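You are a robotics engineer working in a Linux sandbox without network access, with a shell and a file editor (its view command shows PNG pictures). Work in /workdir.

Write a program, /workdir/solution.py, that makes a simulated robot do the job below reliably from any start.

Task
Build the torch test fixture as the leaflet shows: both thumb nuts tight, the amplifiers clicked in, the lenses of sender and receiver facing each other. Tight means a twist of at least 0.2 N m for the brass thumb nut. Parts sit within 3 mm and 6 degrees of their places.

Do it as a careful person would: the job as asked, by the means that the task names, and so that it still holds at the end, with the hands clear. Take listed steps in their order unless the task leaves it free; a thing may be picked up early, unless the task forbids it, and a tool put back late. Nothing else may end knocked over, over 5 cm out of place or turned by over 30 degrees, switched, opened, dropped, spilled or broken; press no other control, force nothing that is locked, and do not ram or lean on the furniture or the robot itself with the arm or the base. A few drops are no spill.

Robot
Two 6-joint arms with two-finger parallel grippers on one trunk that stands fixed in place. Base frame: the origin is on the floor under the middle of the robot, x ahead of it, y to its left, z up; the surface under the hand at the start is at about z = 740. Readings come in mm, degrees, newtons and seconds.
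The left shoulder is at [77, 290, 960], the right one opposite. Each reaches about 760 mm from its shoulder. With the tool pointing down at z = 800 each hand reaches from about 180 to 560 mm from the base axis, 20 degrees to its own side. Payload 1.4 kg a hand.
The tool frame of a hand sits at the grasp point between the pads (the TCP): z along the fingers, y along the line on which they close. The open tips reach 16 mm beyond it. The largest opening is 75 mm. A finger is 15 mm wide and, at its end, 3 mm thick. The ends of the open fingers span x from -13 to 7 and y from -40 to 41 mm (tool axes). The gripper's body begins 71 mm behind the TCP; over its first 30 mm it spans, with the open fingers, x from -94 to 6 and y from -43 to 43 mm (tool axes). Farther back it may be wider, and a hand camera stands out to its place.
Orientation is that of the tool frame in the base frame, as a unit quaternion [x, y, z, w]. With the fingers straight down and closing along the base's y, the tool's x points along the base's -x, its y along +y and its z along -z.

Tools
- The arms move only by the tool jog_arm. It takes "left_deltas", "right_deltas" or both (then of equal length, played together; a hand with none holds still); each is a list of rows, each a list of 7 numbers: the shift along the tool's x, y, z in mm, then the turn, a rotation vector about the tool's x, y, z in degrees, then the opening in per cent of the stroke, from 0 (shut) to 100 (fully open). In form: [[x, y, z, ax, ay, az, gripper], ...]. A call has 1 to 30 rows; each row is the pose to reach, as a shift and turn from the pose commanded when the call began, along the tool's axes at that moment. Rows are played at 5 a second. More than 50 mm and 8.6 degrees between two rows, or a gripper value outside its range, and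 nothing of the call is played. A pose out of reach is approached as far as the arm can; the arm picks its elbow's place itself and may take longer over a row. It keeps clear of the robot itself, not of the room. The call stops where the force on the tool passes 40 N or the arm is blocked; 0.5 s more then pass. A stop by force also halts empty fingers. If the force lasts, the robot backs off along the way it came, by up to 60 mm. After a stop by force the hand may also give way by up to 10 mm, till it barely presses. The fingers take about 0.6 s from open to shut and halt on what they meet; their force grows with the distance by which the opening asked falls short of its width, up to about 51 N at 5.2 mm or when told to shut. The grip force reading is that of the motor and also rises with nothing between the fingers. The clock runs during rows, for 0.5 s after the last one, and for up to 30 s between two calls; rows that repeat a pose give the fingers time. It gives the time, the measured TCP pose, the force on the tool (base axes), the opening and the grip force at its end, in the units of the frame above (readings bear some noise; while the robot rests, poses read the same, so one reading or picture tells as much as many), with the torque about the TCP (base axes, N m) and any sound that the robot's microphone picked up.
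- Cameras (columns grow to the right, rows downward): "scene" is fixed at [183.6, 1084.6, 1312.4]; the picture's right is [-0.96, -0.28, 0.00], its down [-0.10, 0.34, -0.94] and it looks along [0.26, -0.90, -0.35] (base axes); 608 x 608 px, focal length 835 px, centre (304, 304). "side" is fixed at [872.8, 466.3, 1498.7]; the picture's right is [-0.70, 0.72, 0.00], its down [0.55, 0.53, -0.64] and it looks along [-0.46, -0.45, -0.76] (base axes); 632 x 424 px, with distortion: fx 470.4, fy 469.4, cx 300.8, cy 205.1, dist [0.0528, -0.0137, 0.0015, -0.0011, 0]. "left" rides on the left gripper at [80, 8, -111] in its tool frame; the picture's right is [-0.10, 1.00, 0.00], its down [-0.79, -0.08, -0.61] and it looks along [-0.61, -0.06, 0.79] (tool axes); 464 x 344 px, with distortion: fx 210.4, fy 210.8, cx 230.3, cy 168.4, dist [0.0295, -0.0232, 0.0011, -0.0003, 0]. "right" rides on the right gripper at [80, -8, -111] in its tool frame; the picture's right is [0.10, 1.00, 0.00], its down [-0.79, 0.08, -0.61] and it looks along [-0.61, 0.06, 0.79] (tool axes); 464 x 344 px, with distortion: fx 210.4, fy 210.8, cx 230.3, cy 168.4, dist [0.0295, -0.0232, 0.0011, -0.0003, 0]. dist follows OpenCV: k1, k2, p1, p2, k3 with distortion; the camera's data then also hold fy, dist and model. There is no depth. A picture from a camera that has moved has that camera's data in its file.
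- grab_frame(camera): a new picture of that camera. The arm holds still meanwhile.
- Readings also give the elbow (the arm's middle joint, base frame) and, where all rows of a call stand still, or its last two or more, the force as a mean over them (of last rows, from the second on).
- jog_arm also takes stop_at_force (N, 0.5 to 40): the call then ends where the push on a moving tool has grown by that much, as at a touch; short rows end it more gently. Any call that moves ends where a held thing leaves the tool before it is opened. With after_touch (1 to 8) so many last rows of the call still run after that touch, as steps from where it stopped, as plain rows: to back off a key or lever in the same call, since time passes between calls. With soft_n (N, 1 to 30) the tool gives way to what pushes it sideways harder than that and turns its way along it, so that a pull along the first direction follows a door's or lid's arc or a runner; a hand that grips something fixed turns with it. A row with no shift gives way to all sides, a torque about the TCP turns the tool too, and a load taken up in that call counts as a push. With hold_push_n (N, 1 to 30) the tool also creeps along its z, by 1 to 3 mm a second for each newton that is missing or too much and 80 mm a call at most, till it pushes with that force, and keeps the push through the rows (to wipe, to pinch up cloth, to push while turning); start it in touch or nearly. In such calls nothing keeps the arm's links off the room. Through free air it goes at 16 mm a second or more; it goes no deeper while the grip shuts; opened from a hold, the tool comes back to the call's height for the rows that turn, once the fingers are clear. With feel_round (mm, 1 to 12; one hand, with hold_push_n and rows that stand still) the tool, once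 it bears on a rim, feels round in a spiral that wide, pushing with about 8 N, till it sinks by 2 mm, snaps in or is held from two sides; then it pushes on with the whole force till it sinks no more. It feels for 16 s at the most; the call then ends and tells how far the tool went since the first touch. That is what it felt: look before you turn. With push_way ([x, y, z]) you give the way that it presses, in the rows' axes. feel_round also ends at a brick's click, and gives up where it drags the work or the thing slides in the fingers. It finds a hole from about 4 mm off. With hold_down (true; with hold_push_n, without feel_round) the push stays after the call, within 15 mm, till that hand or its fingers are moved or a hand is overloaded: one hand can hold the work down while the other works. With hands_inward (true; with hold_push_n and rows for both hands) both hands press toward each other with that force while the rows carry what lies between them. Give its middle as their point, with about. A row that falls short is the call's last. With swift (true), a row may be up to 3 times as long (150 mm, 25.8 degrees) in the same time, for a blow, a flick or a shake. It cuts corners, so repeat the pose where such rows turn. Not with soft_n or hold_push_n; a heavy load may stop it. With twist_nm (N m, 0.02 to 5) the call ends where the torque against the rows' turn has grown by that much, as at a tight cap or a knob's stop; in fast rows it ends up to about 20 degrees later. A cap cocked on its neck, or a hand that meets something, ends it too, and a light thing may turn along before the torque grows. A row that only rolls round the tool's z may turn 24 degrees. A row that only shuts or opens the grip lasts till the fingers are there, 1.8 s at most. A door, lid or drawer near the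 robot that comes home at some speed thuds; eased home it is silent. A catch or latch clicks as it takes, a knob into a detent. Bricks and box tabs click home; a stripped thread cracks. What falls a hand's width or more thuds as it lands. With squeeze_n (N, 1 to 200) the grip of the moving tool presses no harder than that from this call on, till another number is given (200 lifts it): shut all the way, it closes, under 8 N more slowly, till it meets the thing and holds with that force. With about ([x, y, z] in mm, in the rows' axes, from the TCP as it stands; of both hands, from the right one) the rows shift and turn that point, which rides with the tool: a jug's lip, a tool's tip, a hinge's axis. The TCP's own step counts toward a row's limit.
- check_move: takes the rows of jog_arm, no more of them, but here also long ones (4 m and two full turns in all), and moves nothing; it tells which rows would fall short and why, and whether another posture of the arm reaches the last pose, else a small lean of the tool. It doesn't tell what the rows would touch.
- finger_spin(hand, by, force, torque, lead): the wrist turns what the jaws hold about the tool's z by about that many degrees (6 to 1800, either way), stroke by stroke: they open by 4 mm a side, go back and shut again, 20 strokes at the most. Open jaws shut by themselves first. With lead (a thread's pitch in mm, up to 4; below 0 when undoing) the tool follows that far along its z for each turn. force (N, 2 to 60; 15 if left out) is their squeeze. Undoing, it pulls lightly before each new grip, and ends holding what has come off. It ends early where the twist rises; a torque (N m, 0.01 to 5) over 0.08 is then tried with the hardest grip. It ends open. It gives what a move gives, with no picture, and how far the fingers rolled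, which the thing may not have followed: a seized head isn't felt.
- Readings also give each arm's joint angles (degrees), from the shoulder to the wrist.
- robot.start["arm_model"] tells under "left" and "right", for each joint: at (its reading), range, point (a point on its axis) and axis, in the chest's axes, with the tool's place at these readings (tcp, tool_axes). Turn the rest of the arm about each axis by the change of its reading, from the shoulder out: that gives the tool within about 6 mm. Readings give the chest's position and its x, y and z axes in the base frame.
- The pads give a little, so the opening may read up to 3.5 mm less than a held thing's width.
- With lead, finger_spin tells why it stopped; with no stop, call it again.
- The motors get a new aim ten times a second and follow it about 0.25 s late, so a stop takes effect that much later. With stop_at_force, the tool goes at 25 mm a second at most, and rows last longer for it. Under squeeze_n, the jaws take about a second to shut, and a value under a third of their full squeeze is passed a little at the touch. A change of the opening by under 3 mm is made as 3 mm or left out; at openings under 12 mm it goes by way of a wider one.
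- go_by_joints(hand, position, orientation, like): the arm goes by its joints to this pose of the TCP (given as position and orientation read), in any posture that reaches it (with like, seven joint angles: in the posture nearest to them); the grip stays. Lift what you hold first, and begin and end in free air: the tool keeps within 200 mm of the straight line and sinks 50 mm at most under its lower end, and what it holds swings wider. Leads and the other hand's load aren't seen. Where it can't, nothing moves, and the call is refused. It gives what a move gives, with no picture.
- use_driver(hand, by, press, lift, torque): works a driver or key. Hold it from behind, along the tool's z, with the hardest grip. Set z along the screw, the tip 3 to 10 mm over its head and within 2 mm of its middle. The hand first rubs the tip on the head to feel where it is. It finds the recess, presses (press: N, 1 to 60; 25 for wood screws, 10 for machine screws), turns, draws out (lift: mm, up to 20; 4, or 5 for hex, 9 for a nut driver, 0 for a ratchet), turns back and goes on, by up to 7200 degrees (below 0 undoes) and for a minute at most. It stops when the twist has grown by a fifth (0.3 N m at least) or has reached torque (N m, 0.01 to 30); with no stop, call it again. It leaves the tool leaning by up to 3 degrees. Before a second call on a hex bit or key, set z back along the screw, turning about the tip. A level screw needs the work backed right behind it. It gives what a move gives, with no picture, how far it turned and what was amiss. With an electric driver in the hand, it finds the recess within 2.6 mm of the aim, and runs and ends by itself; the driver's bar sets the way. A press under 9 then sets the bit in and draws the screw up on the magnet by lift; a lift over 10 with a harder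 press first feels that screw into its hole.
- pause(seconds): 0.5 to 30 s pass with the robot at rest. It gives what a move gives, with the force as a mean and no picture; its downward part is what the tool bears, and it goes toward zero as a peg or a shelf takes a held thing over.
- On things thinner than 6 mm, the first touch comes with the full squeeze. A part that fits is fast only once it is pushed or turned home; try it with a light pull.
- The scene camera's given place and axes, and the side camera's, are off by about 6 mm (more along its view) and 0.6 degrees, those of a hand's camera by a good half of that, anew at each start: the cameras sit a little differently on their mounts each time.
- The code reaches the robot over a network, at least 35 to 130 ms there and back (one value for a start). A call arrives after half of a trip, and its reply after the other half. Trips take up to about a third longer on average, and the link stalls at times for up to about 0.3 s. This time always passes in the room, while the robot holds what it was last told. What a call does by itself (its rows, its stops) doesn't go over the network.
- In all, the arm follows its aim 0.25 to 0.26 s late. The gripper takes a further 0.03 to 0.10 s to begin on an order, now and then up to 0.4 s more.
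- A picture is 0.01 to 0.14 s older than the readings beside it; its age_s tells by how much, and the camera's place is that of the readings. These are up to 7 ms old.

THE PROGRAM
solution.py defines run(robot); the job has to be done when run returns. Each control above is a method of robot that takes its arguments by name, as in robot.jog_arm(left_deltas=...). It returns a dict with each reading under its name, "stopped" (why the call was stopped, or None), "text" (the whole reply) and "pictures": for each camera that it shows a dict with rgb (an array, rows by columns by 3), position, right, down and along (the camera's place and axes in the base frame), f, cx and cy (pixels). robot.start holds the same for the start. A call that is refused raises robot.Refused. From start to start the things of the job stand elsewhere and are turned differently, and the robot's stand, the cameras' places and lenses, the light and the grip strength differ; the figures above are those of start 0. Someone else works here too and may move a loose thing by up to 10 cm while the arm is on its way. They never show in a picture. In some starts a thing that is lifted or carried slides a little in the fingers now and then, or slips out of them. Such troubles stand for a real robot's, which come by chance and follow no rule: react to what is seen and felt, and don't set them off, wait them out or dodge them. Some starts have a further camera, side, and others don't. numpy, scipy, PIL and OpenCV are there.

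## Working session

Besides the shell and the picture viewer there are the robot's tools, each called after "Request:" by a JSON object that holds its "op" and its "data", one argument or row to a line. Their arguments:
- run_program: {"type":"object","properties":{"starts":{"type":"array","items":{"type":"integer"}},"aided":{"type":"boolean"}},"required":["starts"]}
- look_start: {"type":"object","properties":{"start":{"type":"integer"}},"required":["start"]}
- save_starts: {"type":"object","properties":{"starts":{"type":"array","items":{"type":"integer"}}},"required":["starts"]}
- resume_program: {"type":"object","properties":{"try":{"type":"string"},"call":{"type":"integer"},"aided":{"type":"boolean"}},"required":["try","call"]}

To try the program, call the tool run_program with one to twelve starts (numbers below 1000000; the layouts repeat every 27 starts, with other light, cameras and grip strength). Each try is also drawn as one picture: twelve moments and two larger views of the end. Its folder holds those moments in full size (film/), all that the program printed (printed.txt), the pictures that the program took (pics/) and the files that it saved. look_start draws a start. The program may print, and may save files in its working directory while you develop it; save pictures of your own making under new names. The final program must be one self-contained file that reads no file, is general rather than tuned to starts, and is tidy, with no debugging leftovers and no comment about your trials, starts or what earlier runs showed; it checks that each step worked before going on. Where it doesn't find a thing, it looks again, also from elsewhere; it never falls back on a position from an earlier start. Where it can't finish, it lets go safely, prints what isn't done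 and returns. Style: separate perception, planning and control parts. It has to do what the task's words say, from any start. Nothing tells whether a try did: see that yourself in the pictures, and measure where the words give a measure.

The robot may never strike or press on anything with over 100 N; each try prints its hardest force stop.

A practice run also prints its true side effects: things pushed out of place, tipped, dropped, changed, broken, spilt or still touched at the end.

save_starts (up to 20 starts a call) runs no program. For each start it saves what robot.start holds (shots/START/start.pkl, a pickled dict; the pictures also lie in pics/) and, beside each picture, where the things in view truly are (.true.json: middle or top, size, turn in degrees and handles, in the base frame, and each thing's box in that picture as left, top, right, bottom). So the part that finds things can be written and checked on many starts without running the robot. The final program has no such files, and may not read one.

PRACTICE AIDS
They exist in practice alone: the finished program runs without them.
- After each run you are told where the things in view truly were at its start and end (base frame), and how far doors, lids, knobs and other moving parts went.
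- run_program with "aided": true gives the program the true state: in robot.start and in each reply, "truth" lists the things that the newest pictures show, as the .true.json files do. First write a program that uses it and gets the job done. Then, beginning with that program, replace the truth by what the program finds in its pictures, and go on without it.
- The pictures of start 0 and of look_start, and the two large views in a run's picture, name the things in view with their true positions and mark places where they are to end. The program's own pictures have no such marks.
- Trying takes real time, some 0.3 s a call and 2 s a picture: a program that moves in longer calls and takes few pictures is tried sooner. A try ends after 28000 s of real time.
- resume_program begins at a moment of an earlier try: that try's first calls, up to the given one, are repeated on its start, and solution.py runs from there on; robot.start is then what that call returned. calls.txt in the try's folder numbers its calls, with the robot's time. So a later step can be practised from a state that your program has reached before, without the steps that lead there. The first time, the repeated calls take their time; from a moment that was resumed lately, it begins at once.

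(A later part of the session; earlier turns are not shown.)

```bash
cd /workdir && cat src/g_plan.py src/h_control.py
```

```text
# ----------------------------------------------------------------------------
# Planning: grasps, regrasps and ways through the air
# ----------------------------------------------------------------------------
FINGER_ROOM, HOVER, MOVE_COST = 12.0, 30.0, 1.5
TALLEST_LOOSE = 845.0
LOWEST_BALLS = [0, 3, 40, 43, 80, 84, 85, 89, 98]


def ball_gaps(hand, tools, openings, scene, enough=12.0):
    """The room between the scene and each ball of the gripper at each pose, as far as it is less than enough."""
    centres, gaps = apply(tools, gripper_balls(hand, openings)), np.empty((len(tools), len(RADII)))
    for balls in (RADII < 20, RADII >= 20):
        gaps[:, balls] = scene.distance(centres[:, balls], enough + RADII[balls].max()) - RADII[balls]
    return np.minimum(gaps, enough)


def tilt_of(tools):
    return angle_between(tools[..., :3, 2], -EZ)


def way_out(tools):
    """The steepest direction in which open fingers slide off a part."""
    return unit(EZ - tools[..., :3, 1] * tools[..., 2:3, 1])


def posture_costs(arm, tools):
    """How awkward each tool pose is for an arm: inf where it is out of reach."""
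    q = arm.calibration.rough_joints(tools)
    room = np.minimum(joint_room(q), joint_room(arm.calibration.rough_joints(shifted(tools, HOVER * EZ))) + 2)
    cost = 0.5 * (tilt_of(tools) / 45) ** 2 + 0.6 * np.clip(1 - room / 16, 0, 1) ** 2 + 0.1 * (q[..., 5] / 100) ** 2
    return np.where(room > 2.5, cost, np.inf)


@dataclass(eq=False)
class Spot:
    """A pose of a part, with the cost of holding it there by each hand, symmetry and grasp."""
    pose: np.ndarray
    tools: np.ndarray
    costs: np.ndarray
    checked: bool = False

    def tool(self, hand, grasp):
        return self.tools[np.argmin(self.costs[hand, :, grasp]), grasp]


class GraspPlanner:
    """Finds the cheapest chain of grasps that takes a part to a seat, by way of rests on the mat if need be.

    If a hand holds the part, its grasp comes first among all, and is allowed a tighter fit."""

    def __init__(self, arms, bench, part, last_resorts=False):
        self.arms, self.bench, self.kind = arms, bench, part.kind
        usable = (self.kind.penalties < LAST_RESORT) | last_resorts
        self.grasps, self.penalties = self.kind.grasps[usable], self.kind.penalties[usable]
        self.widths, self.allowances = self.kind.widths[usable], np.zeros(usable.sum())
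        for arm in arms:
            if arm.held is part:
                self.grasps, self.penalties = np.r_[[inverse(arm.in_hand)], self.grasps], np.r_[0, self.penalties]
                self.widths, self.allowances = np.r_[arm.opening - 3, self.widths], np.r_[2.0, self.allowances]
        self.openings, scene = np.minimum(self.widths + FINGER_ROOM, 74), bench.shape(part)
        is_floor = np.isin(scene.material, (MATERIAL["table"], MATERIAL["mat"]))
        self.floor, self.things = scene[is_floor], scene[~is_floor]

    def spot(self, place, floor=TABLE_TOP):
        """Rates all grasps at a pose by reach, by their height over a level floor and by how the weight twists them."""
        tools = place @ self.kind.symmetries[:, None] @ self.grasps
        costs = np.full((len(self.arms),) + tools.shape[:2], np.inf)
        symmetry, grasp = np.nonzero(tools[..., 2, 2] < -0.42)
        balls = apply(tools[symmetry, grasp], gripper_balls("left", self.openings)[:, LOWEST_BALLS][grasp])
        gaps = balls[..., 2] - RADII[LOWEST_BALLS] - floor - np.where(FINGERS[LOWEST_BALLS], 0, 3)
        clear = gaps.min(1, initial=50) + self.allowances[grasp] > 0
        symmetry, grasp = symmetry[clear], grasp[clear]
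        held = tools[symmetry, grasp]
        levers = np.sum(np.cross(place[:3, 3] - (held @ pose(PAD_CENTRE))[:, :3, 3], EZ) * held[:, :3, 1], 1)
        for cost, arm in zip(costs, self.arms):
            cost[symmetry, grasp] = (posture_costs(arm, held) + self.penalties[grasp] / 2
                                     + (levers * self.kind.weight / 70) ** 2)
        return Spot(place, tools, costs)

    def check(self, spot):
        """Adds what the things round a spot cost to its grasps."""
        for cost, arm in zip(spot.costs, self.arms):
            symmetry, grasp = np.nonzero(np.isfinite(cost))
            tools, openings = spot.tools[symmetry, grasp], self.openings[grasp]
            floor = ball_gaps(arm.hand, tools, openings, self.floor) - np.where(FINGERS, 0, 4)
            things = ball_gaps(arm.hand, tools, openings, self.things, 16.0) - np.where(FINGERS, 0.5, 4)
            aslant = (np.abs(tools[:, 2, 1]) > 0.15) & (things.min(1, initial=50) > -2)
            leaving = shifted(tools[aslant], 20 * way_out(tools[aslant]))
            things[aslant] = np.minimum(things[aslant], ball_gaps(arm.hand, leaving, openings[aslant], self.things))
            floor, things = floor.min(1, initial=50), things.min(1, initial=50)
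            cost[symmetry, grasp] += np.where(np.minimum(floor, things) + self.allowances[grasp] > 0, 0.3 * np.exp(
                -np.maximum(floor, 0) / 1.5) + 1.2 * np.exp(-np.maximum(things, 0) / 3), np.inf)
        spot.checked = True

    def rests(self):
        """Spots on clear stretches of the mat, for each way up and each heading of the part."""
        points = np.mgrid[-170:51:20, -260:261:20, MAT_TOP + 12:MAT_TOP + 13].reshape(3, -1).T
        room, spots = self.things.distance(points, 90.0), []
        merit = np.where(room > np.linalg.norm(self.kind.skin[:, :2], axis=1).max() + 14, room, -np.inf)
        between = np.mean([arm.calibration.stand[:3, 3] for arm in self.arms], 0) + 340 * EX
        merit = merit - 0.15 * np.linalg.norm((points - between)[:, :2], axis=1)
        for _ in range(4):
            point = points[np.argmax(merit)]
            if not np.isfinite(merit.max()):
                break
            merit[np.linalg.norm(points - point, axis=1) < 85] = -np.inf
            for rest in self.kind.rests:
                upright = abs(rest[2, 2]) > 0.9
                height = MAT_TOP - self.kind.shape.at(pose(rotation=rest)).lowest()
                for yaw in [0] if upright and self.kind.is_round else range(0, 360, 20):
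                    place = pose((*point[:2], height), about(2, yaw) @ rest)
                    if self.things.distance(apply(place, self.kind.skin)).min() > 8:
                        spots.append(self.spot(place, MAT_TOP))
                        spots[-1].costs += 0.4 * (self.kind.is_round and not upright)
        return spots

    def chain(self, start, spots):
        """The cheapest way from a start on to spots[0], as (cost, [(hand, grasp, spot)])."""
        while True:
            costs = np.array([spot.costs.min(1).ravel() for spot in spots])
            to_go, following = costs[0] + MOVE_COST, np.zeros(costs.shape[1], int)
            for _ in range(3):
                via = costs + (costs + to_go).min(1)[:, None] + MOVE_COST
                following, to_go = np.where(via.min(0) < to_go, via.argmin(0), following), np.minimum(to_go, via.min(0))
            here, moves = start.costs.min(1).ravel(), []
            total = np.min(here + to_go)
            if not np.isfinite(total):
                return total, []
            while not moves or moves[-1][2] is not spots[0]:
                held = np.argmin(here + to_go)
                moves.append((*divmod(held, len(self.grasps)), spots[following[held]]))
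                here = costs[following[held]]
            unchecked = {spot for spot in [start] + [move[2] for move in moves] if not spot.checked}
            if not unchecked:
                return total, moves
            for spot in unchecked:
                self.check(spot)

    def route(self, start, seat):
        """The cost and the moves from a start to a seat, and the seat's spot."""
        goal = self.spot(self.bench.goal(seat))
        goal.costs += np.maximum(tilt_of(goal.tools) - seat.steepest, 0) / 4
        cost, moves = self.chain(start, [goal])
        if cost > 2 * MOVE_COST + 1:
            cost, moves = self.chain(start, [goal] + self.rests())
        return cost, moves, goal


@dataclass
class Pick:
    """The first grasp of a part on the way to its seat, and the cost of the whole way."""
    cost: float
    arm: object
    tool: np.ndarray
    width: float


def plan_pick(arms, bench, part, seat):
    for last_resorts in (False, True):
        planner = GraspPlanner(arms, bench, part, last_resorts)
        start = planner.spot(part.pose)
        cost, moves, _ = planner.route(start, seat)
        if moves:
            hand, grasp, _ = moves[0]
            return Pick(cost, arms[hand], start.tool(hand, grasp), planner.widths[grasp])
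    return None


def plan_place(arms, bench, arm, seat):
    """The pose to take a held part to next, and whether that is its seat; None if there is no way on."""
    for last_resorts in (False, True):
        planner = GraspPlanner(arms, bench, arm.held, last_resorts)
        start = Spot(None, None, np.full((len(arms), 1, len(planner.grasps)), np.inf), checked=True)
        start.costs[arms.index(arm), 0, 0] = 0
        _, moves, goal = planner.route(start, seat)
        if moves:
            hand, grasp, spot = moves[0]
            return spot.tool(hand, grasp) @ arm.in_hand, spot is goal
    return None


def plan_rest(bench, arm):
    """A pose on the mat in which the held part can be left; None if there is none."""
    planner = GraspPlanner([arm], bench, arm.held)
    for spot in sorted(planner.rests(), key=lambda spot: spot.costs[0, :, 0].min())[:20]:
        planner.check(spot)
        if np.isfinite(spot.costs[0, :, 0].min()):
            return spot.tool(0, 0) @ arm.in_hand
    return None


def plan_stroke(arms, bench, nut):
    """The arm, the grasp, and the first and last heading of the longest easy stroke that turns a nut clockwise."""
    planner, best = GraspPlanner(arms, bench, nut), (0, None)
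    spot = planner.spot(nut.pose)
    planner.check(spot)
    count = len(NUT.symmetries)
    for arm, costs in zip(arms, spot.costs):
        for length in range(2, 14):
            stretches = np.mean([np.roll(costs, k, 0) for k in range(length + 1)], 0)
            first, grasp = np.unravel_index(np.argmin(stretches), stretches.shape)
            merit = np.log(length) + 3 - stretches[first, grasp]
            if merit > best[0]:
                best = merit, (arm, planner.grasps[grasp], first * 360 / count, (first - length) * 360 / count)
    return best[1]


def easing(steps):
    """Shares of a way, one a row, that speed up and slow down smoothly and take about so many rows at top speed."""
    count = int(steps) + 2
    speed = np.minimum(np.minimum(np.arange(count) + 0.5, count - np.arange(count) - 0.7), 1.5)
    return np.cumsum(speed) / speed.sum()


def eased(start, end, step):
    """Postures from start to end, one a row; step is the top speed in mm."""
    tools = tool_at(np.linspace(start, end, 5))
    twists = twist_between(tools[:-1], tools[1:])
    length = max(np.linalg.norm(twists[:, :3], axis=1).sum(), 5.5 * np.linalg.norm(twists[:, 3:], axis=1).sum())
    return start + np.outer(easing(length / step), end - start)


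def way_room(arm, postures, scene, opening=None):
    """The least room between the scene and the gripper, with what it holds, at each posture."""
    tools = arm.calibration.tool(postures, 0)
    room = ball_gaps(arm.hand, tools, np.full(len(tools), opening or arm.opening), scene, 32.0).min(1)
    if arm.held:
        room = np.minimum(room, scene.distance(apply(tools @ arm.in_hand, arm.held.kind.skin)).min(1))
    return room


def plan_hover(arm, tool, scene, opening=None, least=20):
    """The posture least far off a tool pose that gives the hand room, if it can be with the elbow as at that pose."""
    final, postures = arm.calibration.joints(tool, 0), []
    for height in range(least, least + 111, 8):
        target = shifted(tool, height * EZ + (0 if arm.held else min(height, 30) * (way_out(tool) - EZ)))
        q = arm.posture_for(target, free=LIGHT_JOINTS, weights=(1, 1, 1, 0.1, 0.1, 0.1), start=final)
        if np.linalg.norm(twist_between(arm.calibration.tool(q, 0), target)) > 3.5:
            q = arm.posture_for(target, start=final)
        postures.append((way_room(arm, q[None], scene, opening)[0] - 0.04 * height, q))
        if postures[-1][0] > 11:
            break
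    return max(postures, key=lambda posture: posture[0])[1]


def plan_way(arm, goal, scene, opening=None):
    """Corner postures for a way to a goal posture that keeps clear of the scene; None if there is none.

    On a long way, an empty hand passes over all that may stand loose on the table."""
    ends, best = np.array([arm.q, goal]), (-np.inf, None)
    opening, end_tools = max(opening or 0, arm.opening), tool_at(ends)
    end_room, levels = way_room(arm, ends, scene, opening) - 1, end_tools[:, 2, 3]
    is_long = np.linalg.norm(np.diff(end_tools[:, :2, 3], axis=0)) > 60 and not arm.held
    lowest = max(levels.min(), (TALLEST_LOOSE + 25 - arm.calibration.stand[2, 3]) if is_long else -np.inf)
    for rise, pull in ((0, 0), (20, 0), (40, 0), (65, 0), (95, 0), (110, 60), (160, 40), (200, 110)):
        tools = shifted(end_tools, np.outer(np.maximum(lowest + rise - levels, 0), EZ)
                        - pull * unit(end_tools[:, :3, 3] * (1, 1, 0)))
        corners = np.array([ends[0], *np.clip(joints_for(tools), JOINT_LOW, JOINT_HIGH), goal])
        postures = np.concatenate([eased(a, b, 9.0) for a, b in zip(corners, corners[1:])])
        away = np.linalg.norm((tool_at(postures)[:, None, :2, 3] - end_tools[:, :2, 3]), axis=2)
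        wanted = np.minimum(28, (np.minimum(end_room, 14) + 0.5 * away).min(1))
        room = way_room(arm, postures, scene, opening)
        if np.min(room - wanted) > best[0] and room.min() > min(end_room.min() - 2, 6):
            best = np.min(room - wanted), corners[1:]
        if best[0] > 0:
            break
    return best[1]


def plan_view(arm, point, distance, scene, keep_out, earlier=()):
    """The cost and posture of a clear look at a point, unlike the earlier directions of view; None if there is none."""
    bearing = point - arm.calibration.stand[:3, 3]
    yaw, tilt, stretch = np.mgrid[-105:106:15, -40:51:10, 1:1.7:0.2].reshape(3, -1)
    rotations = about(2, np.degrees(np.arctan2(bearing[1], bearing[0])) + yaw) @ about(1, -tilt) @ DOWN
    mount = arm.calibration.camera_in_tool
    sights = rotations @ mount[:3, :3] @ unit((0, -0.38, 1))
    tools = pose(point - sights * distance * stretch[:, None] - rotations @ mount[:3, 3], rotations)
    postures, eyes = arm.calibration.rough_joints(tools), apply(tools, mount[None, :3, 3])[:, 0]
    lines = point + (eyes - point)[:, None] * np.linspace(0.25, 1, 12)[:, None]
    good = np.flatnonzero((joint_room(postures) > 6) & (scene.distance(lines).min(1) > 8))
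    good = good[way_room(arm, postures[good], keep_out) > 15] if len(good) else good
    if not len(good):
        return np.inf, None
    costs = 3 * (stretch - 1) + ((angle_between(sights, -EZ) - 35) / 35) ** 2 + np.abs(postures - arm.q).max(1) / 300
    for sight in earlier:
        costs += 1.5 * np.exp(-(angle_between(sights, sight) / 30) ** 2)
    best = good[np.argmin(costs[good])]
    return costs[best], postures[best]
# ----------------------------------------------------------------------------
# Control: moving a soft arm with sticky joints
# ----------------------------------------------------------------------------
ROW_TIME, JOINT_LAG = 0.2, np.array([0.04, 0.04, 0.04, 0.25, 0.25, 0.25])
DROOP = np.array([0, 0.15, 0.25, 0, 0, 0])
SHAKE = np.array([1.9, 1.9, -1.7, -1.7, 1.45, 1.45, -1.25, -1.25, 1.1, 1.1, 0])
FULL_OPENING, FULL_SQUEEZE = 75.0, 200


class Trouble(Exception):
    """A step did not work out; the message says how."""


class Stopped(Trouble):
    """A move was cut short or refused by the robot."""


class Arm:
    """One arm: its readings, its motors' aim, and what its gripper holds."""

    def __init__(self, robot, hand):
        self.robot, self.hand, self.partner = robot, hand, None
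        self.q, self.heading = read_joints(hand, robot.start), np.zeros(6)
        self.aim, self.grip, self.heard = None, FULL_OPENING, ""
        self.held, self.in_hand, self.load, self.sag = None, None, 0.0, np.zeros(6)
        mount = inverse(shifted(tool_at(self.q), foot(hand))) @ View(robot.start["pictures"][hand]).given
        self.calibration = Calibration(pose(foot(hand)), mount)
        self.read(robot.start)

    @property
    def tool(self):
        return self.calibration.tool(self.q, self.heading)

    def read(self, reply):
        q = read_joints(self.hand, reply)
        self.heading = np.where(np.abs(q - self.q) > 0.25, np.sign(q - self.q), self.heading)
        self.q, self.opening, self.moment = q, reply[self.hand + "_opening"], np.array(reply[self.hand + "_moment"])
        self.angles, self.heard = reply[self.hand + "_joint angles"], self.heard + str(reply.get("heard") or "")
        if self.held:
            self.held.pose = self.tool @ self.in_hand

    def send(self, control, **arguments):
        """Calls one of the robot's controls. After a stop, the aims of both arms are unknown."""
        try:
            reply = getattr(self.robot, control)(**arguments)
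        except self.robot.Refused as refusal:
            raise Stopped(f"refused: {refusal}") from None
        self.read(reply)
        self.partner.read(reply)
        if reply["stopped"]:
            self.aim = self.partner.aim = None
            raise Stopped(reply["stopped"])

    def take_aim(self, rise=0.0):
        """Sets the motors' aim to a known posture, where the arm stands or a little above."""
        q = np.clip(joints_for(shifted(tool_at(self.q), rise * EZ)), JOINT_LOW + 1, JOINT_HIGH - 1)
        tool = shifted(tool_at(q), foot(self.hand))
        self.send("go_by_joints", hand=self.hand, position=tool[:3, 3].tolist(), like=self.angles,
                  orientation=Rotation.from_matrix(tool[:3, :3]).as_quat().tolist())
        self.aim = q

    def jog(self, moves, grips, **options):
        rows = np.c_[moves[:, :3, 3], turn_vector(moves[:, :3, :3]), np.clip(grips / FULL_OPENING, 0, 1) * 100]
        self.grip = grips[-1]
        self.send("jog_arm", **{self.hand + "_deltas": rows.tolist()}, **options)

    def play(self, aims, grips=None, **options):
        """Plays one aim a row, with more rows where a step would be too long."""
        if self.aim is None:
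            self.take_aim()
        aims = np.r_[[self.aim], np.clip(aims, JOINT_LOW - 0.5, JOINT_HIGH + 0.5)]
        tools = tool_at(aims)
        steps = twist_between(tools[:-1], tools[1:])
        cuts = 1 + np.maximum(np.linalg.norm(steps[:, :3], axis=1) // 46, np.linalg.norm(steps[:, 3:], axis=1) // 8.2)
        grips = np.repeat(np.broadcast_to(self.grip if grips is None else grips, len(steps)), cuts.astype(int))
        aims = np.concatenate([np.linspace(a, b, int(n) + 1)[1:] for a, b, n in zip(aims, aims[1:], cuts)])
        for chunk in np.array_split(np.arange(len(aims)), (len(aims) + 29) // 30):
            self.jog(inverse(tool_at(self.aim)) @ tool_at(aims[chunk]), grips[chunk], **options)
            self.aim = aims[chunk[-1]]

    def set_grip(self, opening, squeeze=FULL_SQUEEZE):
        self.jog(np.array([pose(), pose()]), np.array([opening, opening], float), squeeze_n=squeeze)

    def bearing(self, q, force, point):
        """What to add to the aim at a posture for a point of the tool to press down with a force."""
        slopes = self.calibration.jacobian(q, apply(self.calibration.tool(q, 0), point))
        return -force * np.degrees(slopes[2]) / 1000 / STIFFNESS

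    def support(self, q):
        """What to add to the aim at a posture for the arm to stay there with its load."""
        return self.sag - DROOP + (self.bearing(q, -self.load, self.in_hand[:3, 3]) if self.load else 0)

    def follow(self, way, grips=None, extra=0.0, **options):
        """Leads the joints along a way, one posture a row, far enough ahead to overcome their friction and lag."""
        steps = np.diff(np.r_[[self.q], way], axis=0)
        leading = way + np.clip(steps / 0.01, -1, 1) * drag(way) + np.array([self.support(q) for q in way]) + extra
        aims = np.r_[leading + steps * JOINT_LAG / ROW_TIME, leading[-1:], [way[-1] + self.support(way[-1]) + extra]]
        self.play(aims, None if grips is None else np.where(np.arange(len(aims)) < len(way) / 2, *grips), **options)

    def glide(self, corners, speed=32.0, grip=None):
        """Moves through corner postures, changing the grip half way; speed is in mm a row."""
        corners = np.r_[[self.q], corners]
        ways = [eased(a, b, speed) for a, b in zip(corners, corners[1:]) if np.abs(b - a).max() > 0.01]
        self.follow(np.concatenate(ways or [corners[-1:]]), None if grip is None else (self.grip, grip))
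        if np.abs(self.q - corners[-1]).max() > 7:
            self.aim = None
            raise Stopped("the arm did not arrive")

    def posture_for(self, target, point=np.zeros(3), free=ALL_JOINTS, weights=(1, 1, 1, 1, 1, 1), start=None):
        """The posture that brings the tool, above all a point of it, to a target by some of the joints."""
        q, weights = (self.q if start is None else start).copy(), np.array(weights, float)
        for _ in range(4):
            heading = np.where(np.abs(q - self.q) > 0.25, np.sign(q - self.q), self.heading)
            now = self.calibration.tool(q, heading) @ pose(point)
            slopes = self.calibration.jacobian(q, now[:3, 3])[:, free] * weights[:, None]
            q[free] += np.linalg.lstsq(slopes, twist_between(now, target @ pose(point)) * weights, rcond=None)[0]
        return np.clip(q, JOINT_LOW, JOINT_HIGH)

    def error(self, target, point=np.zeros(3)):
        return twist_between(self.tool @ pose(point), target @ pose(point))

    def reach(self, target, point=np.zeros(3), speed=8.0):
        """Goes a short way to a target. The elbow, which sticks and slips most, stays put unless it is needed."""
        q = self.posture_for(target, point, LIGHT_JOINTS, (1, 1, 1, 0.2, 0.2, 0.5))
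        miss = twist_between(self.calibration.tool(q, self.heading) @ pose(point), target @ pose(point))
        self.glide([q if np.linalg.norm(miss) < 2.2 else self.posture_for(target, point)], speed)

    def rise(self, height, point=np.zeros(3), speed=5.0):
        """Raises or lowers a point of the tool by the shoulder alone."""
        self.glide([self.posture_for(shifted(self.tool, height * EZ), point, SHOULDER, (0, 0, 1, 0, 0, 0))], speed)

    def trim(self, target, point=np.zeros(3), tolerance=0.6, span=0.0, tries=3):
        """Brings a point of the tool, and a span either side of it, over its target by shaking the wrist into place."""
        for _ in range(tries):
            error = self.error(target, point)
            if np.hypot(np.linalg.norm(error[:2]), span * np.radians(error[5])) < tolerance:
                break
            q = self.posture_for(target, point, WRIST_JOINTS, (1, 1, 0.02, 0.05, 0.05, 0.3 + span / 57))
            self.play(q + self.support(q) + np.outer(SHAKE, drag(q) * WRIST_JOINTS * np.where(q > self.q, 1, -1)))
            short = np.clip(q - self.q, -1, 1) * WRIST_JOINTS
            self.sag += 0.8 * (short - np.clip(short, -0.15, 0.15)) * bool(self.held)

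    def line(self, shift, point, step):
        """Postures that carry a point of the tool along a straight line."""
        start, way, length = self.tool, [self.q], np.linalg.norm(shift)
        for share in np.linspace(0, 1, int(length / step) + 2)[1:]:
            way.append(self.posture_for(shifted(start, share * shift), point, LIGHT_JOINTS if length < 15 else ALL_JOINTS,
                                        (1, 1, 1, 0.15, 0.15, 0.3), way[-1]))
        return np.array(way[1:])

    def work_down(self, way, force, point, sway, twirl=0.7):
        """Follows a way while pressing down and circling the wrist, which eases a part into its fit."""
        rows, change = np.arange(len(way)), way[-1] - self.q
        circle = np.c_[np.zeros((len(way), 3)), np.cos(rows * np.pi / 2), np.sin(rows * np.pi / 2),
                       twirl * np.cos(rows * np.pi / 3)] * np.reshape(sway, (-1, 1))
        heading = np.where(SHOULDER, 1, np.sign(change) * (np.abs(change) > 0.3) * ~WRIST_JOINTS)
        aims = (way + self.support(way[-1]) + drag(way) * heading
                + np.outer(np.minimum((rows + 1) / 2, 1) * force, self.bearing(way[-1], 1, point)))
        self.play(np.r_[aims + circle, aims[-1:]])

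    def relax(self):
        """Takes all push and lift off what the hand touches."""
        self.play([self.q - DROOP])

    def let_go(self, opening):
        self.held, self.load, self.sag = None, 0.0, np.zeros(6)
        if self.aim is not None:
            self.relax()
        self.set_grip(opening)
```

```bash
cd /workdir && cat src/i_workplace.py src/j_skills.py src/k_job.py
```

```text
# ----------------------------------------------------------------------------
# Control: getting about over the bench and looking for things
# ----------------------------------------------------------------------------
PARKED = np.array([15.0, -35, 100, 80, 0, 0])
SURVEY = ((-40, 60), (-190, 60), (-190, 200), (-120, 330), (40, 330), (110, 200), (110, 60), (-60, 200))
UNSEEN = box(0, 0, 700, 1100, TABLE_TOP, TALLEST_LOOSE, "room")
LEAFLET_ZONE = box(270, 0, 300, 600, TABLE_TOP, 1000, "room")


class Workplace:
    """The bench, the arms and the eyes together. One arm works at a time, while the other is folded away."""

    def __init__(self, robot):
        self.bench, self.arms = Bench(), [Arm(robot, hand) for hand in HANDS]
        self.arms[0].partner, self.arms[1].partner = self.arms[::-1]
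        self.eyes, self.keep_out = Eyes(robot, self.bench, self.arms), [UNSEEN, LEAFLET_ZONE]

    def scene(self, arm):
        """All that an arm has to keep clear of."""
        folded = apply(arm.partner.calibration.stand, tool_at(self.parked(arm.partner))[:3, 3])
        return union([self.bench.shape(arm.held), cylinder(*folded[:2], 220, folded[2] - 30, 1400, "room")] + self.keep_out)

    @staticmethod
    def parked(arm):
        return PARKED * (HANDS[arm.hand], 1, 1, 1, 1, 1)

    def is_parked(self, arm):
        return np.abs(arm.q - self.parked(arm)).max() < 8

    def park(self, arm):
        if not self.is_parked(arm):
            self.travel(arm, self.parked(arm))

    def travel(self, arm, posture, opening=None):
        self.park(arm.partner)
        corners = plan_way(arm, posture, self.scene(arm), opening)
        if corners is None:
            raise Trouble("there is no clear way")
        arm.glide(corners, 26 if arm.held else 34, opening)

    def withdraw(self, arm):
        """Lifts a hand clear of what is round it."""
        arm.glide([plan_hover(arm, arm.tool, self.scene(arm))], 10)

    def face(self, point, distance, earlier=(), arms=None):
        """Brings a hand's camera to a new view of a point, and returns that arm; None if no view can be had."""
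        unseen = [UNSEEN] * any(part.lost and part.kind.radius > 30 for part in self.bench.parts)
        sights, plans = [unit(point - view.eye) for view in earlier if view.camera in HANDS], []
        for arm in arms or self.arms:
            cost, posture = plan_view(arm, point, distance, self.bench.shape(*self.bench.parts),
                                      union([self.scene(arm)] + unseen), sights)
            plans.append((cost + 0.7 * self.is_parked(arm), arm, posture))
        _, arm, posture = min(plans, key=lambda plan: plan[0])
        if posture is None:
            return None
        self.travel(arm, posture, FULL_OPENING)
        return arm

    def survey(self, arm, take, earlier=()):
        """Views of an arm's half of the bench."""
        views = []
        for x, y in SURVEY:
            point = np.array([x, y * HANDS[arm.hand], MAT_TOP + 15])
            if self.face(point, 255, views[-2:] + sharpest(earlier, point, 2), [arm]):
                views.append(take(arm.hand))
        return views

    def set_up(self):
        """Finds the fixture, learns the errors of arms and cameras, and takes stock of all on the bench."""
        for arm in self.arms:
            arm.glide([self.parked(arm)], 40, FULL_OPENING)
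        fixture = self.eyes.find_fixture()
        if fixture is None:
            raise Trouble("the fixture's base is not in sight")
        for arm in self.arms:
            arm.calibration.first_stand = inverse(fixture) @ pose(foot(arm.hand))
        self.bench.obstacles.append(box(65, 0, 200, 880, 700, 855, "room").at(inverse(fixture)))
        views = self.eyes.calibrate_room_cameras()
        for arm in self.arms:
            own = self.survey(arm, self.eyes.grab)
            if not self.eyes.calibrate(arm, own):
                own += self.survey(arm, self.eyes.grab, own)
                if not self.eyes.calibrate(arm, own):
                    raise Trouble(f"the {arm.hand} hand's camera does not make out the fixture")
            views += own
        self.bench.obstacles += [find_leaflet(views)] + find_cloths(views)
        self.keep_out = []
        for part in self.bench.parts:
            sightings = Finder(views, self.bench.shape(), part.kind).search(BENCH_AREA)
            if sightings and sightings[0].belief > LEAST_BELIEF:
                part.accept(sightings[0])
        for part in self.bench.parts:
            if part.lost or part.belief < SURE_BELIEF and not self.confirm(part):
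                self.find(part, views)

    def study(self, part, count):
        """Takes close views of a part from new sides, until it is sure how it lies; False if it is not there."""
        views, sighting = [], None
        for _ in range(count):
            arm = self.face(part.position, 150, views + sharpest(part.views, part.position, 1))
            views += [self.eyes.look(arm.hand)] if arm else []
            sighting = self.eyes.sight(part, views)
            if sighting and sighting.belief > SURE_BELIEF and sighting.lead > CLEAR_LEAD:
                break
        if sighting and sighting.belief > LEAST_BELIEF:
            part.accept(sighting)
        return bool(sighting) and sighting.belief > LEAST_BELIEF

    def confirm(self, part):
        """Whether a closer look bears out a doubtful sighting."""
        if not self.study(part, 3) or part.belief < FAIR_BELIEF:
            part.lose()
        return not part.lost

    def find(self, part, views=()):
        """Looks for a lost part round where it was last, then all over the bench; False if it is nowhere."""
        def among(views, area):
            for sighting in Finder(views, self.bench.shape(), part.kind).search(area, 5)[:3]:
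                if sighting.belief > LEAST_BELIEF - 0.1:
                    part.accept(sighting)
                    if self.confirm(part):
                        return True
            return False

        if views and among(views, BENCH_AREA):
            return True
        if part.pose is not None and not views:
            middle, near = np.r_[part.position[:2], MAT_TOP], []
            for _ in range(3):
                arm = self.face(middle, 260, near)
                near += [self.eyes.look(arm.hand)] if arm else []
            near += [self.eyes.look(camera) for camera in self.eyes.fixed]
            if among(near, middle[:2] + np.array([[-135], [135]])):
                return True
        views = [view for arm in self.arms for view in self.survey(arm, self.eyes.look, views)]
        self.park(self.arms[1])
        return among(views + [self.eyes.look(camera) for camera in self.eyes.fixed], BENCH_AREA + [[-30], [30]])
# ----------------------------------------------------------------------------
# Control: picking, placing, fitting and fastening
# ----------------------------------------------------------------------------
PECKS = ([(0.0, 0.0)] * 2 + [1.7 * about(2, angle)[:2, 0] for angle in (0, 180, 90, 270)]
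         + [3.0 * about(2, angle)[:2, 0] for angle in (45, 225, 135, 315)])
THREAD_LENGTH, THREAD_PITCH, NUT_SQUEEZE, NUT_TWIST = 6.0, 1.0, 40, 0.28


def is_near(kind, a, b, shift, angle):
    offset, turned = kind.offset(a, b)
    return np.linalg.norm(offset) < shift and turned < angle


def pinched(tool, planned, place):
    """How a part sits in the hand once the pads have centred and squared it; planned is the tool pose aimed at."""
    aimed, in_hand = inverse(tool) @ planned @ pose(PAD_CENTRE), inverse(tool) @ place
    return pose(aimed[:3, 3] * (1, 0, 1), swing(aimed[:3, 1], EY)) @ pose(-aimed[:3, 3]) @ in_hand


class Hands:
    """The things that a hand does to a part. Each checks its outcome and raises Trouble if that is amiss."""

    def __init__(self, workplace):
        self.place, self.bench, self.eyes, self.arms = workplace, workplace.bench, workplace.eyes, workplace.arms

    def hover_over(self, part, seat):
        """Brings a hand over a part, ready for the grasp that suits the part as it is seen from there."""
        for _ in range(4):
            if part.lead < CLEAR_LEAD:
                self.place.study(part, 3)
            pick, planned = plan_pick(self.arms, self.bench, part, seat), part.pose
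            if pick is None:
                raise Trouble(f"no hand can get hold of the {part.kind.name}")
            arm, opening = pick.arm, min(pick.width + FINGER_ROOM, FULL_OPENING)
            self.place.travel(arm, plan_hover(arm, pick.tool, self.place.scene(arm), opening), opening)
            views = self.eyes.look_round(arm)
            sighting = self.eyes.sight(part, [views[0].taken_as_exact()] + views[1:])
            if sighting and sighting.belief > FAIR_BELIEF:
                part.accept(sighting)
                part.lead = max(part.lead, CLEAR_LEAD * (len(part.views) > 5))
                if is_near(part.kind, planned, part.pose, 5, 9):
                    tools = part.pose @ part.kind.symmetries @ inverse(planned) @ pick.tool
                    return replace(pick, tool=min(tools, key=lambda t: np.linalg.norm(twist_between(t, pick.tool))))
            elif not self.place.confirm(part):
                raise Trouble(f"the {part.kind.name} is not where it was")
        raise Trouble(f"the {part.kind.name} looks different each time")

    @staticmethod
    def close_in(arm, tool):
        """Takes the open fingers from above a tool pose down to it."""
        out = way_out(tool)
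        height = (arm.tool[2, 3] - tool[2, 3]) / out[2]
        if height > 36:
            arm.reach(shifted(tool, 28 * out), PAD_CENTRE, 12)
        arm.trim(shifted(tool, (arm.tool[2, 3] - tool[2, 3]) / out[2] * out), PAD_CENTRE, tolerance=2.0, tries=2)
        for _ in range(3):
            arm.reach(tool, PAD_CENTRE)
            error = arm.error(tool, PAD_CENTRE)[:3] @ tool[:3, :3]
            if np.all(np.abs(error) < (2.0, 3.0, 1.8)):
                break
        arm.relax()

    def pick(self, part, seat):
        """Takes up a part, and returns the arm that holds it."""
        pick = self.hover_over(part, seat)
        arm = pick.arm
        self.close_in(arm, pick.tool)
        tool = arm.tool
        arm.set_grip(0)
        part.views, part.seat, part.fastened = [], None, False
        if not pick.width - 4 < arm.opening < pick.width + 2.5:
            part.lead = 0
            raise Trouble(f"the fingers did not close on the {part.kind.name} as they should")
        arm.held, arm.in_hand, arm.load = part, pinched(tool, pick.tool, part.pose), part.kind.weight
        self.place.withdraw(arm)
        self.check_hold(arm, [self.eyes.look(arm.hand)])
        return arm

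    def check_hold(self, arm, views):
        if arm.opening < 5:
            raise Trouble(f"the {arm.held.kind.name} has slipped out of the hand")
        in_hand = self.eyes.sight_held(arm, views)
        if in_hand is not None:
            arm.in_hand, arm.held.pose = in_hand, arm.tool @ in_hand

    def carry(self, arm, home, height):
        """Takes the held part to above a pose and looks; False if it has shifted so far that it needs a new plan."""
        in_hand, base = arm.in_hand, self.bench.base
        tool = shifted(home, height * EZ) @ inverse(in_hand)
        self.place.travel(arm, plan_hover(arm, tool, self.place.scene(arm), least=12))
        self.check_hold(arm, self.eyes.look_round(arm))
        return is_near(arm.held.kind, in_hand, arm.in_hand, 4, 6) and is_near(PLATE, base, self.bench.base, 4, 2)

    def deliver(self, arm, seat):
        """Takes the held part to its seat, or to a rest on the mat from which it can be taken up better."""
        for _ in range(4):
            plan, goal = plan_place(self.arms, self.bench, arm, seat), self.bench.goal(seat)
            if plan is None:
                break
            home, is_seat = plan
            if self.carry(arm, home, seat.travel if is_seat else 0):
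                return self.fit(arm, seat, inverse(goal) @ home) if is_seat else self.set_down(arm, home)
        self.put_aside(arm)

    def put_aside(self, arm):
        home = plan_rest(self.bench, arm)
        if home is None:
            raise Trouble(f"there is no room to put the {arm.held.kind.name} down")
        self.carry(arm, home, 0)
        self.set_down(arm, home)

    def set_down(self, arm, home):
        part, point = arm.held, arm.in_hand[:3, 3]
        tool = home @ inverse(arm.in_hand)
        arm.reach(shifted(tool, 5 * EZ), point)
        for _ in range(3):
            arm.rise(arm.error(tool, point)[2] - 1.5, point, 2)
            if arm.error(tool, point)[2] > -0.8:
                break
        self.release(arm, pose(np.r_[part.position[:2], home[2, 3]], home[:3, :3]))
        sighting = self.eyes.sight(part, self.eyes.look_round(arm))
        if sighting and sighting.belief > FAIR_BELIEF:
            part.accept(sighting)
        elif not self.place.confirm(part):
            raise Trouble(f"the {part.kind.name} did not stay where it was put down")

    def release(self, arm, place):
        """Opens the fingers as far as there is room, leaving the part at a pose, and withdraws."""
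        part, openings = arm.held, np.minimum(arm.opening + np.array([14.0, 11, 8.5, 6.5]), FULL_OPENING)
        gaps = ball_gaps(arm.hand, np.array([arm.tool] * 4), openings, self.bench.shape(part))[:, FINGERS].min(1)
        arm.let_go(openings[np.argmax(gaps > min(gaps.max() - 0.5, 1.5))])
        part.pose = place
        self.place.withdraw(arm)

    def fit(self, arm, seat, symmetry):
        """Works the held part into its seat, lets go, and checks that it sits there."""
        part = arm.held
        for count, offset in enumerate(PECKS):
            if count and count % 2 == 0:
                self.place.withdraw(arm)
                self.check_hold(arm, self.eyes.look_round(arm))
            home = self.bench.goal(seat) @ symmetry
            mouth = apply(arm.in_hand @ inverse(home), home[:3, 3] + part.kind.bottom * EZ)
            entry = shifted(home @ inverse(arm.in_hand), (*offset, seat.travel))
            if self.peck(arm, entry, mouth) and self.sink(arm, seat, entry, mouth):
                self.release(arm, home)
                return self.check_seat(part, seat, self.eyes.look_round(arm))
            arm.relax()
            arm.glide(arm.line((arm.error(entry, mouth)[2] + 5) * EZ, mouth, 99)[-1:], 6)
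        part.lead = 0
        self.place.withdraw(arm)
        self.put_aside(arm)
        raise Trouble(f"the {part.kind.name} does not go in")

    @staticmethod
    def peck(arm, entry, mouth):
        """Sets a part's mouth on its seat's and rubs it round there; whether it has sunk in."""
        slope = arm.calibration.jacobian(arm.q, apply(entry, mouth))[:3, 1]
        slope /= slope[2]
        for _ in range(3):
            arm.reach(shifted(entry, 5 * slope), mouth, 6)
            error = arm.error(shifted(entry, 5 * slope), mouth)
            if abs(error[2]) < 2.2 and np.linalg.norm(error[:2]) < 5:
                break
        arm.trim(shifted(entry, -arm.error(entry, mouth)[2] * slope), mouth, span=75 * (arm.held.kind is PLATE))
        arm.rise(arm.error(entry, mouth)[2] - 2, mouth, 2)
        arm.work_down(np.tile(arm.q, (12, 1)), 2.5, mouth, np.linspace(1.5, 3.5, 12))
        return arm.error(entry, mouth)[2] > 2.2

    @staticmethod
    def sink(arm, seat, entry, mouth):
        """Eases a part that has entered its seat down to the bottom; whether it has got far enough to be let go."""
        travel = seat.travel - THREAD_LENGTH * (seat.kind is NUT)
        for force in (3, 4, 6, 8):
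            depth = arm.error(entry, mouth)[2]
            way = arm.line(-max(travel - depth, 0.5) * EZ, mouth, 2.5)
            arm.work_down(np.r_[way, np.tile(way[-1], (5, 1))], force, mouth, 1.8)
            gained, depth = arm.error(entry, mouth)[2] - depth, arm.error(entry, mouth)[2]
            if depth > travel - 1.5 or gained < 0.5 and force > 3:
                break
        if depth < min(travel - 2.5, max(0.5 * travel, 6)):
            return False
        if seat.kind is AMPLIFIER:
            arm.heard = ""
            for force in (9, 13, 17, 21, 25, 29):
                arm.work_down(np.tile(arm.q, (6, 1)), force, mouth, 1.0)
                arm.held.fastened = "snap" in arm.heard or "click" in arm.heard
                if arm.held.fastened:
                    break
            return arm.held.fastened
        return True

    def check_seat(self, part, seat, views):
        """Gives a part its seat if it is seen there, from a second side if need be."""
        def is_seated():
            shift, angle = part.kind.offset(self.bench.goal(seat), part.pose)
            height = THREAD_LENGTH * (part.kind is NUT and not part.fastened)
            return np.linalg.norm(shift[:2]) < 2.6 and -3 < shift[2] < height + 2.8 and angle < 5.5

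        sighting, expected = self.eyes.sight(part, views), part.pose
        if sighting and sighting.belief > LEAST_BELIEF:
            part.accept(sighting)
        if not (sighting and sighting.belief > LEAST_BELIEF and is_seated()):
            part.pose = expected
            if not self.place.study(part, 3):
                part.lose()
            if part.lost or not is_seated():
                part.seat, part.fastened = None, False
                raise Trouble(f"the {part.kind.name} does not sit in its place")
        part.seat = seat

    def tighten(self, nut):
        """Runs a nut down its stud in strokes, until it resists with the twist asked for."""
        seat, turned = nut.seat, 0.0
        while not nut.fastened:
            if turned > 360 * (THREAD_LENGTH / THREAD_PITCH + 4):
                raise Trouble("the thumb nut does not come tight")
            goal = self.bench.goal(seat)
            nut.pose = shifted(goal, np.clip(nut.position[2] - goal[2, 3], 0, THREAD_LENGTH) * EZ)
            stroke = plan_stroke(self.arms, self.bench, nut)
            if stroke is None:
                raise Trouble("no hand can turn the thumb nut")
            arm, grasp, first, last = stroke
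            opening = NUT.widths[0] + FINGER_ROOM
            start = nut.pose @ pose(rotation=about(2, first)) @ grasp
            self.place.travel(arm, plan_hover(arm, start, self.place.scene(arm), opening), opening)
            self.eyes.look_round(arm)
            self.close_in(arm, shifted(start, (self.bench.goal(seat) - goal)[:3, 3]))
            for _ in range(int(np.ceil(900 / (first - last)))):
                turned += self.stroke(arm, nut, grasp, first, last)
                if nut.fastened:
                    break
            self.place.withdraw(arm)
            self.check_seat(nut, seat, self.eyes.look_round(arm))

    def stroke(self, arm, nut, grasp, first, last):
        """Grips a nut, turns it, and goes back with open fingers unless it is tight; returns the angle turned."""
        def circling(tool, centre, angles):
            return arm.calibration.joints(pose(centre, about(2, angles)) @ shifted(tool, -centre), 0)

        opening, goal = arm.grip, self.bench.goal(nut.seat)
        arm.set_grip(0, NUT_SQUEEZE)
        if not NUT.widths[0] - 4 < arm.opening < NUT.widths[0] + 2.5:
            raise Trouble("the fingers did not close on the thumb nut as they should")
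        start, angles = arm.tool, (last - first) * easing((first - last) / 7)
        try:
            arm.follow(circling(start, nut.position, angles), extra=arm.bearing(arm.q, 0.8, PAD_CENTRE), twist_nm=NUT_TWIST)
        except Stopped as stop:
            nut.fastened = "twist" in str(stop) or "torque" in str(stop)
            if not nut.fastened:
                raise
        turned = (30 - twist_between(start, arm.tool)[5]) % 360 - 30
        nut.pose = shifted(goal, max(nut.position[2] - goal[2, 3] - THREAD_PITCH * turned / 360, 0) * EZ)
        arm.let_go(opening)
        if not nut.fastened:
            tool = nut.pose @ pose(rotation=about(2, first)) @ grasp
            arm.follow(circling(tool, nut.position, last - first - angles))
            error = arm.error(tool, PAD_CENTRE)[:3]
            if np.linalg.norm(error) > 3:
                arm.reach(tool, PAD_CENTRE)
        return turned
# ----------------------------------------------------------------------------
# The job: the leaflet's steps in their order
# ----------------------------------------------------------------------------
ATTEMPTS = 12


class Job:
    def __init__(self, robot):
        self.place, self.seats = Workplace(robot), leaflet_steps()
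        self.bench, self.arms, self.hands = self.place.bench, self.place.arms, Hands(self.place)

    def is_done(self, seat):
        part = self.bench.occupant(seat)
        return bool(part) and (part.fastened or seat.kind not in (NUT, AMPLIFIER))

    def choose(self, seat):
        """The loose part that is easiest to get to a seat."""
        def cost(part):
            pick = plan_pick(self.arms, self.bench, part, seat)
            in_the_way = np.linalg.norm((part.position - self.bench.goal(seat)[:3, 3])[:2]) < 25
            return (pick.cost if pick else 50) - 100 * in_the_way

        loose = [part for part in self.bench.parts if part.kind is seat.kind and not part.seat]
        found = [part for part in loose if not part.lost or self.place.find(part)]
        if not found:
            raise Trouble(f"the {seat.kind.name} is nowhere to be seen")
        return found[0] if len(found) == 1 else min(found, key=cost)

    def work_on(self, seat):
        """Does the next thing that a seat needs."""
        part = self.bench.occupant(seat)
        if part and seat.kind is NUT:
            return self.hands.tighten(part)
        arm = next((arm for arm in self.arms if arm.held), None) or self.hands.pick(self.choose(seat), seat)
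        self.hands.deliver(arm, seat)

    def recover(self):
        """Gets the hands clear after trouble, and notes a part that has left the hand."""
        for arm in self.arms:
            if self.place.is_parked(arm):
                continue
            part = arm.held
            if part and arm.opening < 5:
                part.lose()
            if not part or part.lost:
                arm.let_go(min(max(arm.opening + FINGER_ROOM, 30), FULL_OPENING) if arm.grip == 0 else arm.grip)
            if arm.aim is None:
                arm.take_aim(20)
            self.place.withdraw(arm)

    def build(self):
        attempts, troubled = dict.fromkeys(self.seats, 0), False
        while not all(map(self.is_done, self.seats)):
            seat = next(seat for seat in self.seats if not self.is_done(seat))
            attempts[seat] += 1
            if attempts[seat] > ATTEMPTS:
                raise Trouble(f"the {seat.kind.name} could not be fitted")
            try:
                if troubled:
                    self.recover()
                troubled = False
                self.work_on(seat)
            except Trouble as trouble:
                print("Trying again:", trouble)
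                troubled = True

    def finish(self):
        """Leaves nothing in the hands and the hands clear."""
        self.recover()
        for arm in self.arms:
            if arm.held:
                self.hands.put_aside(arm)
        for arm in sorted(self.arms, key=self.place.is_parked):
            self.place.park(arm)


def run(robot):
    job = Job(robot)
    try:
        job.place.set_up()
        job.build()
    except Trouble as trouble:
        print("Stopping:", trouble)
    try:
        job.finish()
    except Trouble as trouble:
        print("Could not clear away:", trouble)
    missing = [seat.kind.name for seat in job.seats if not job.is_done(seat)]
    print("Not done: " + ", ".join(missing) if missing else "The fixture is built.")
```

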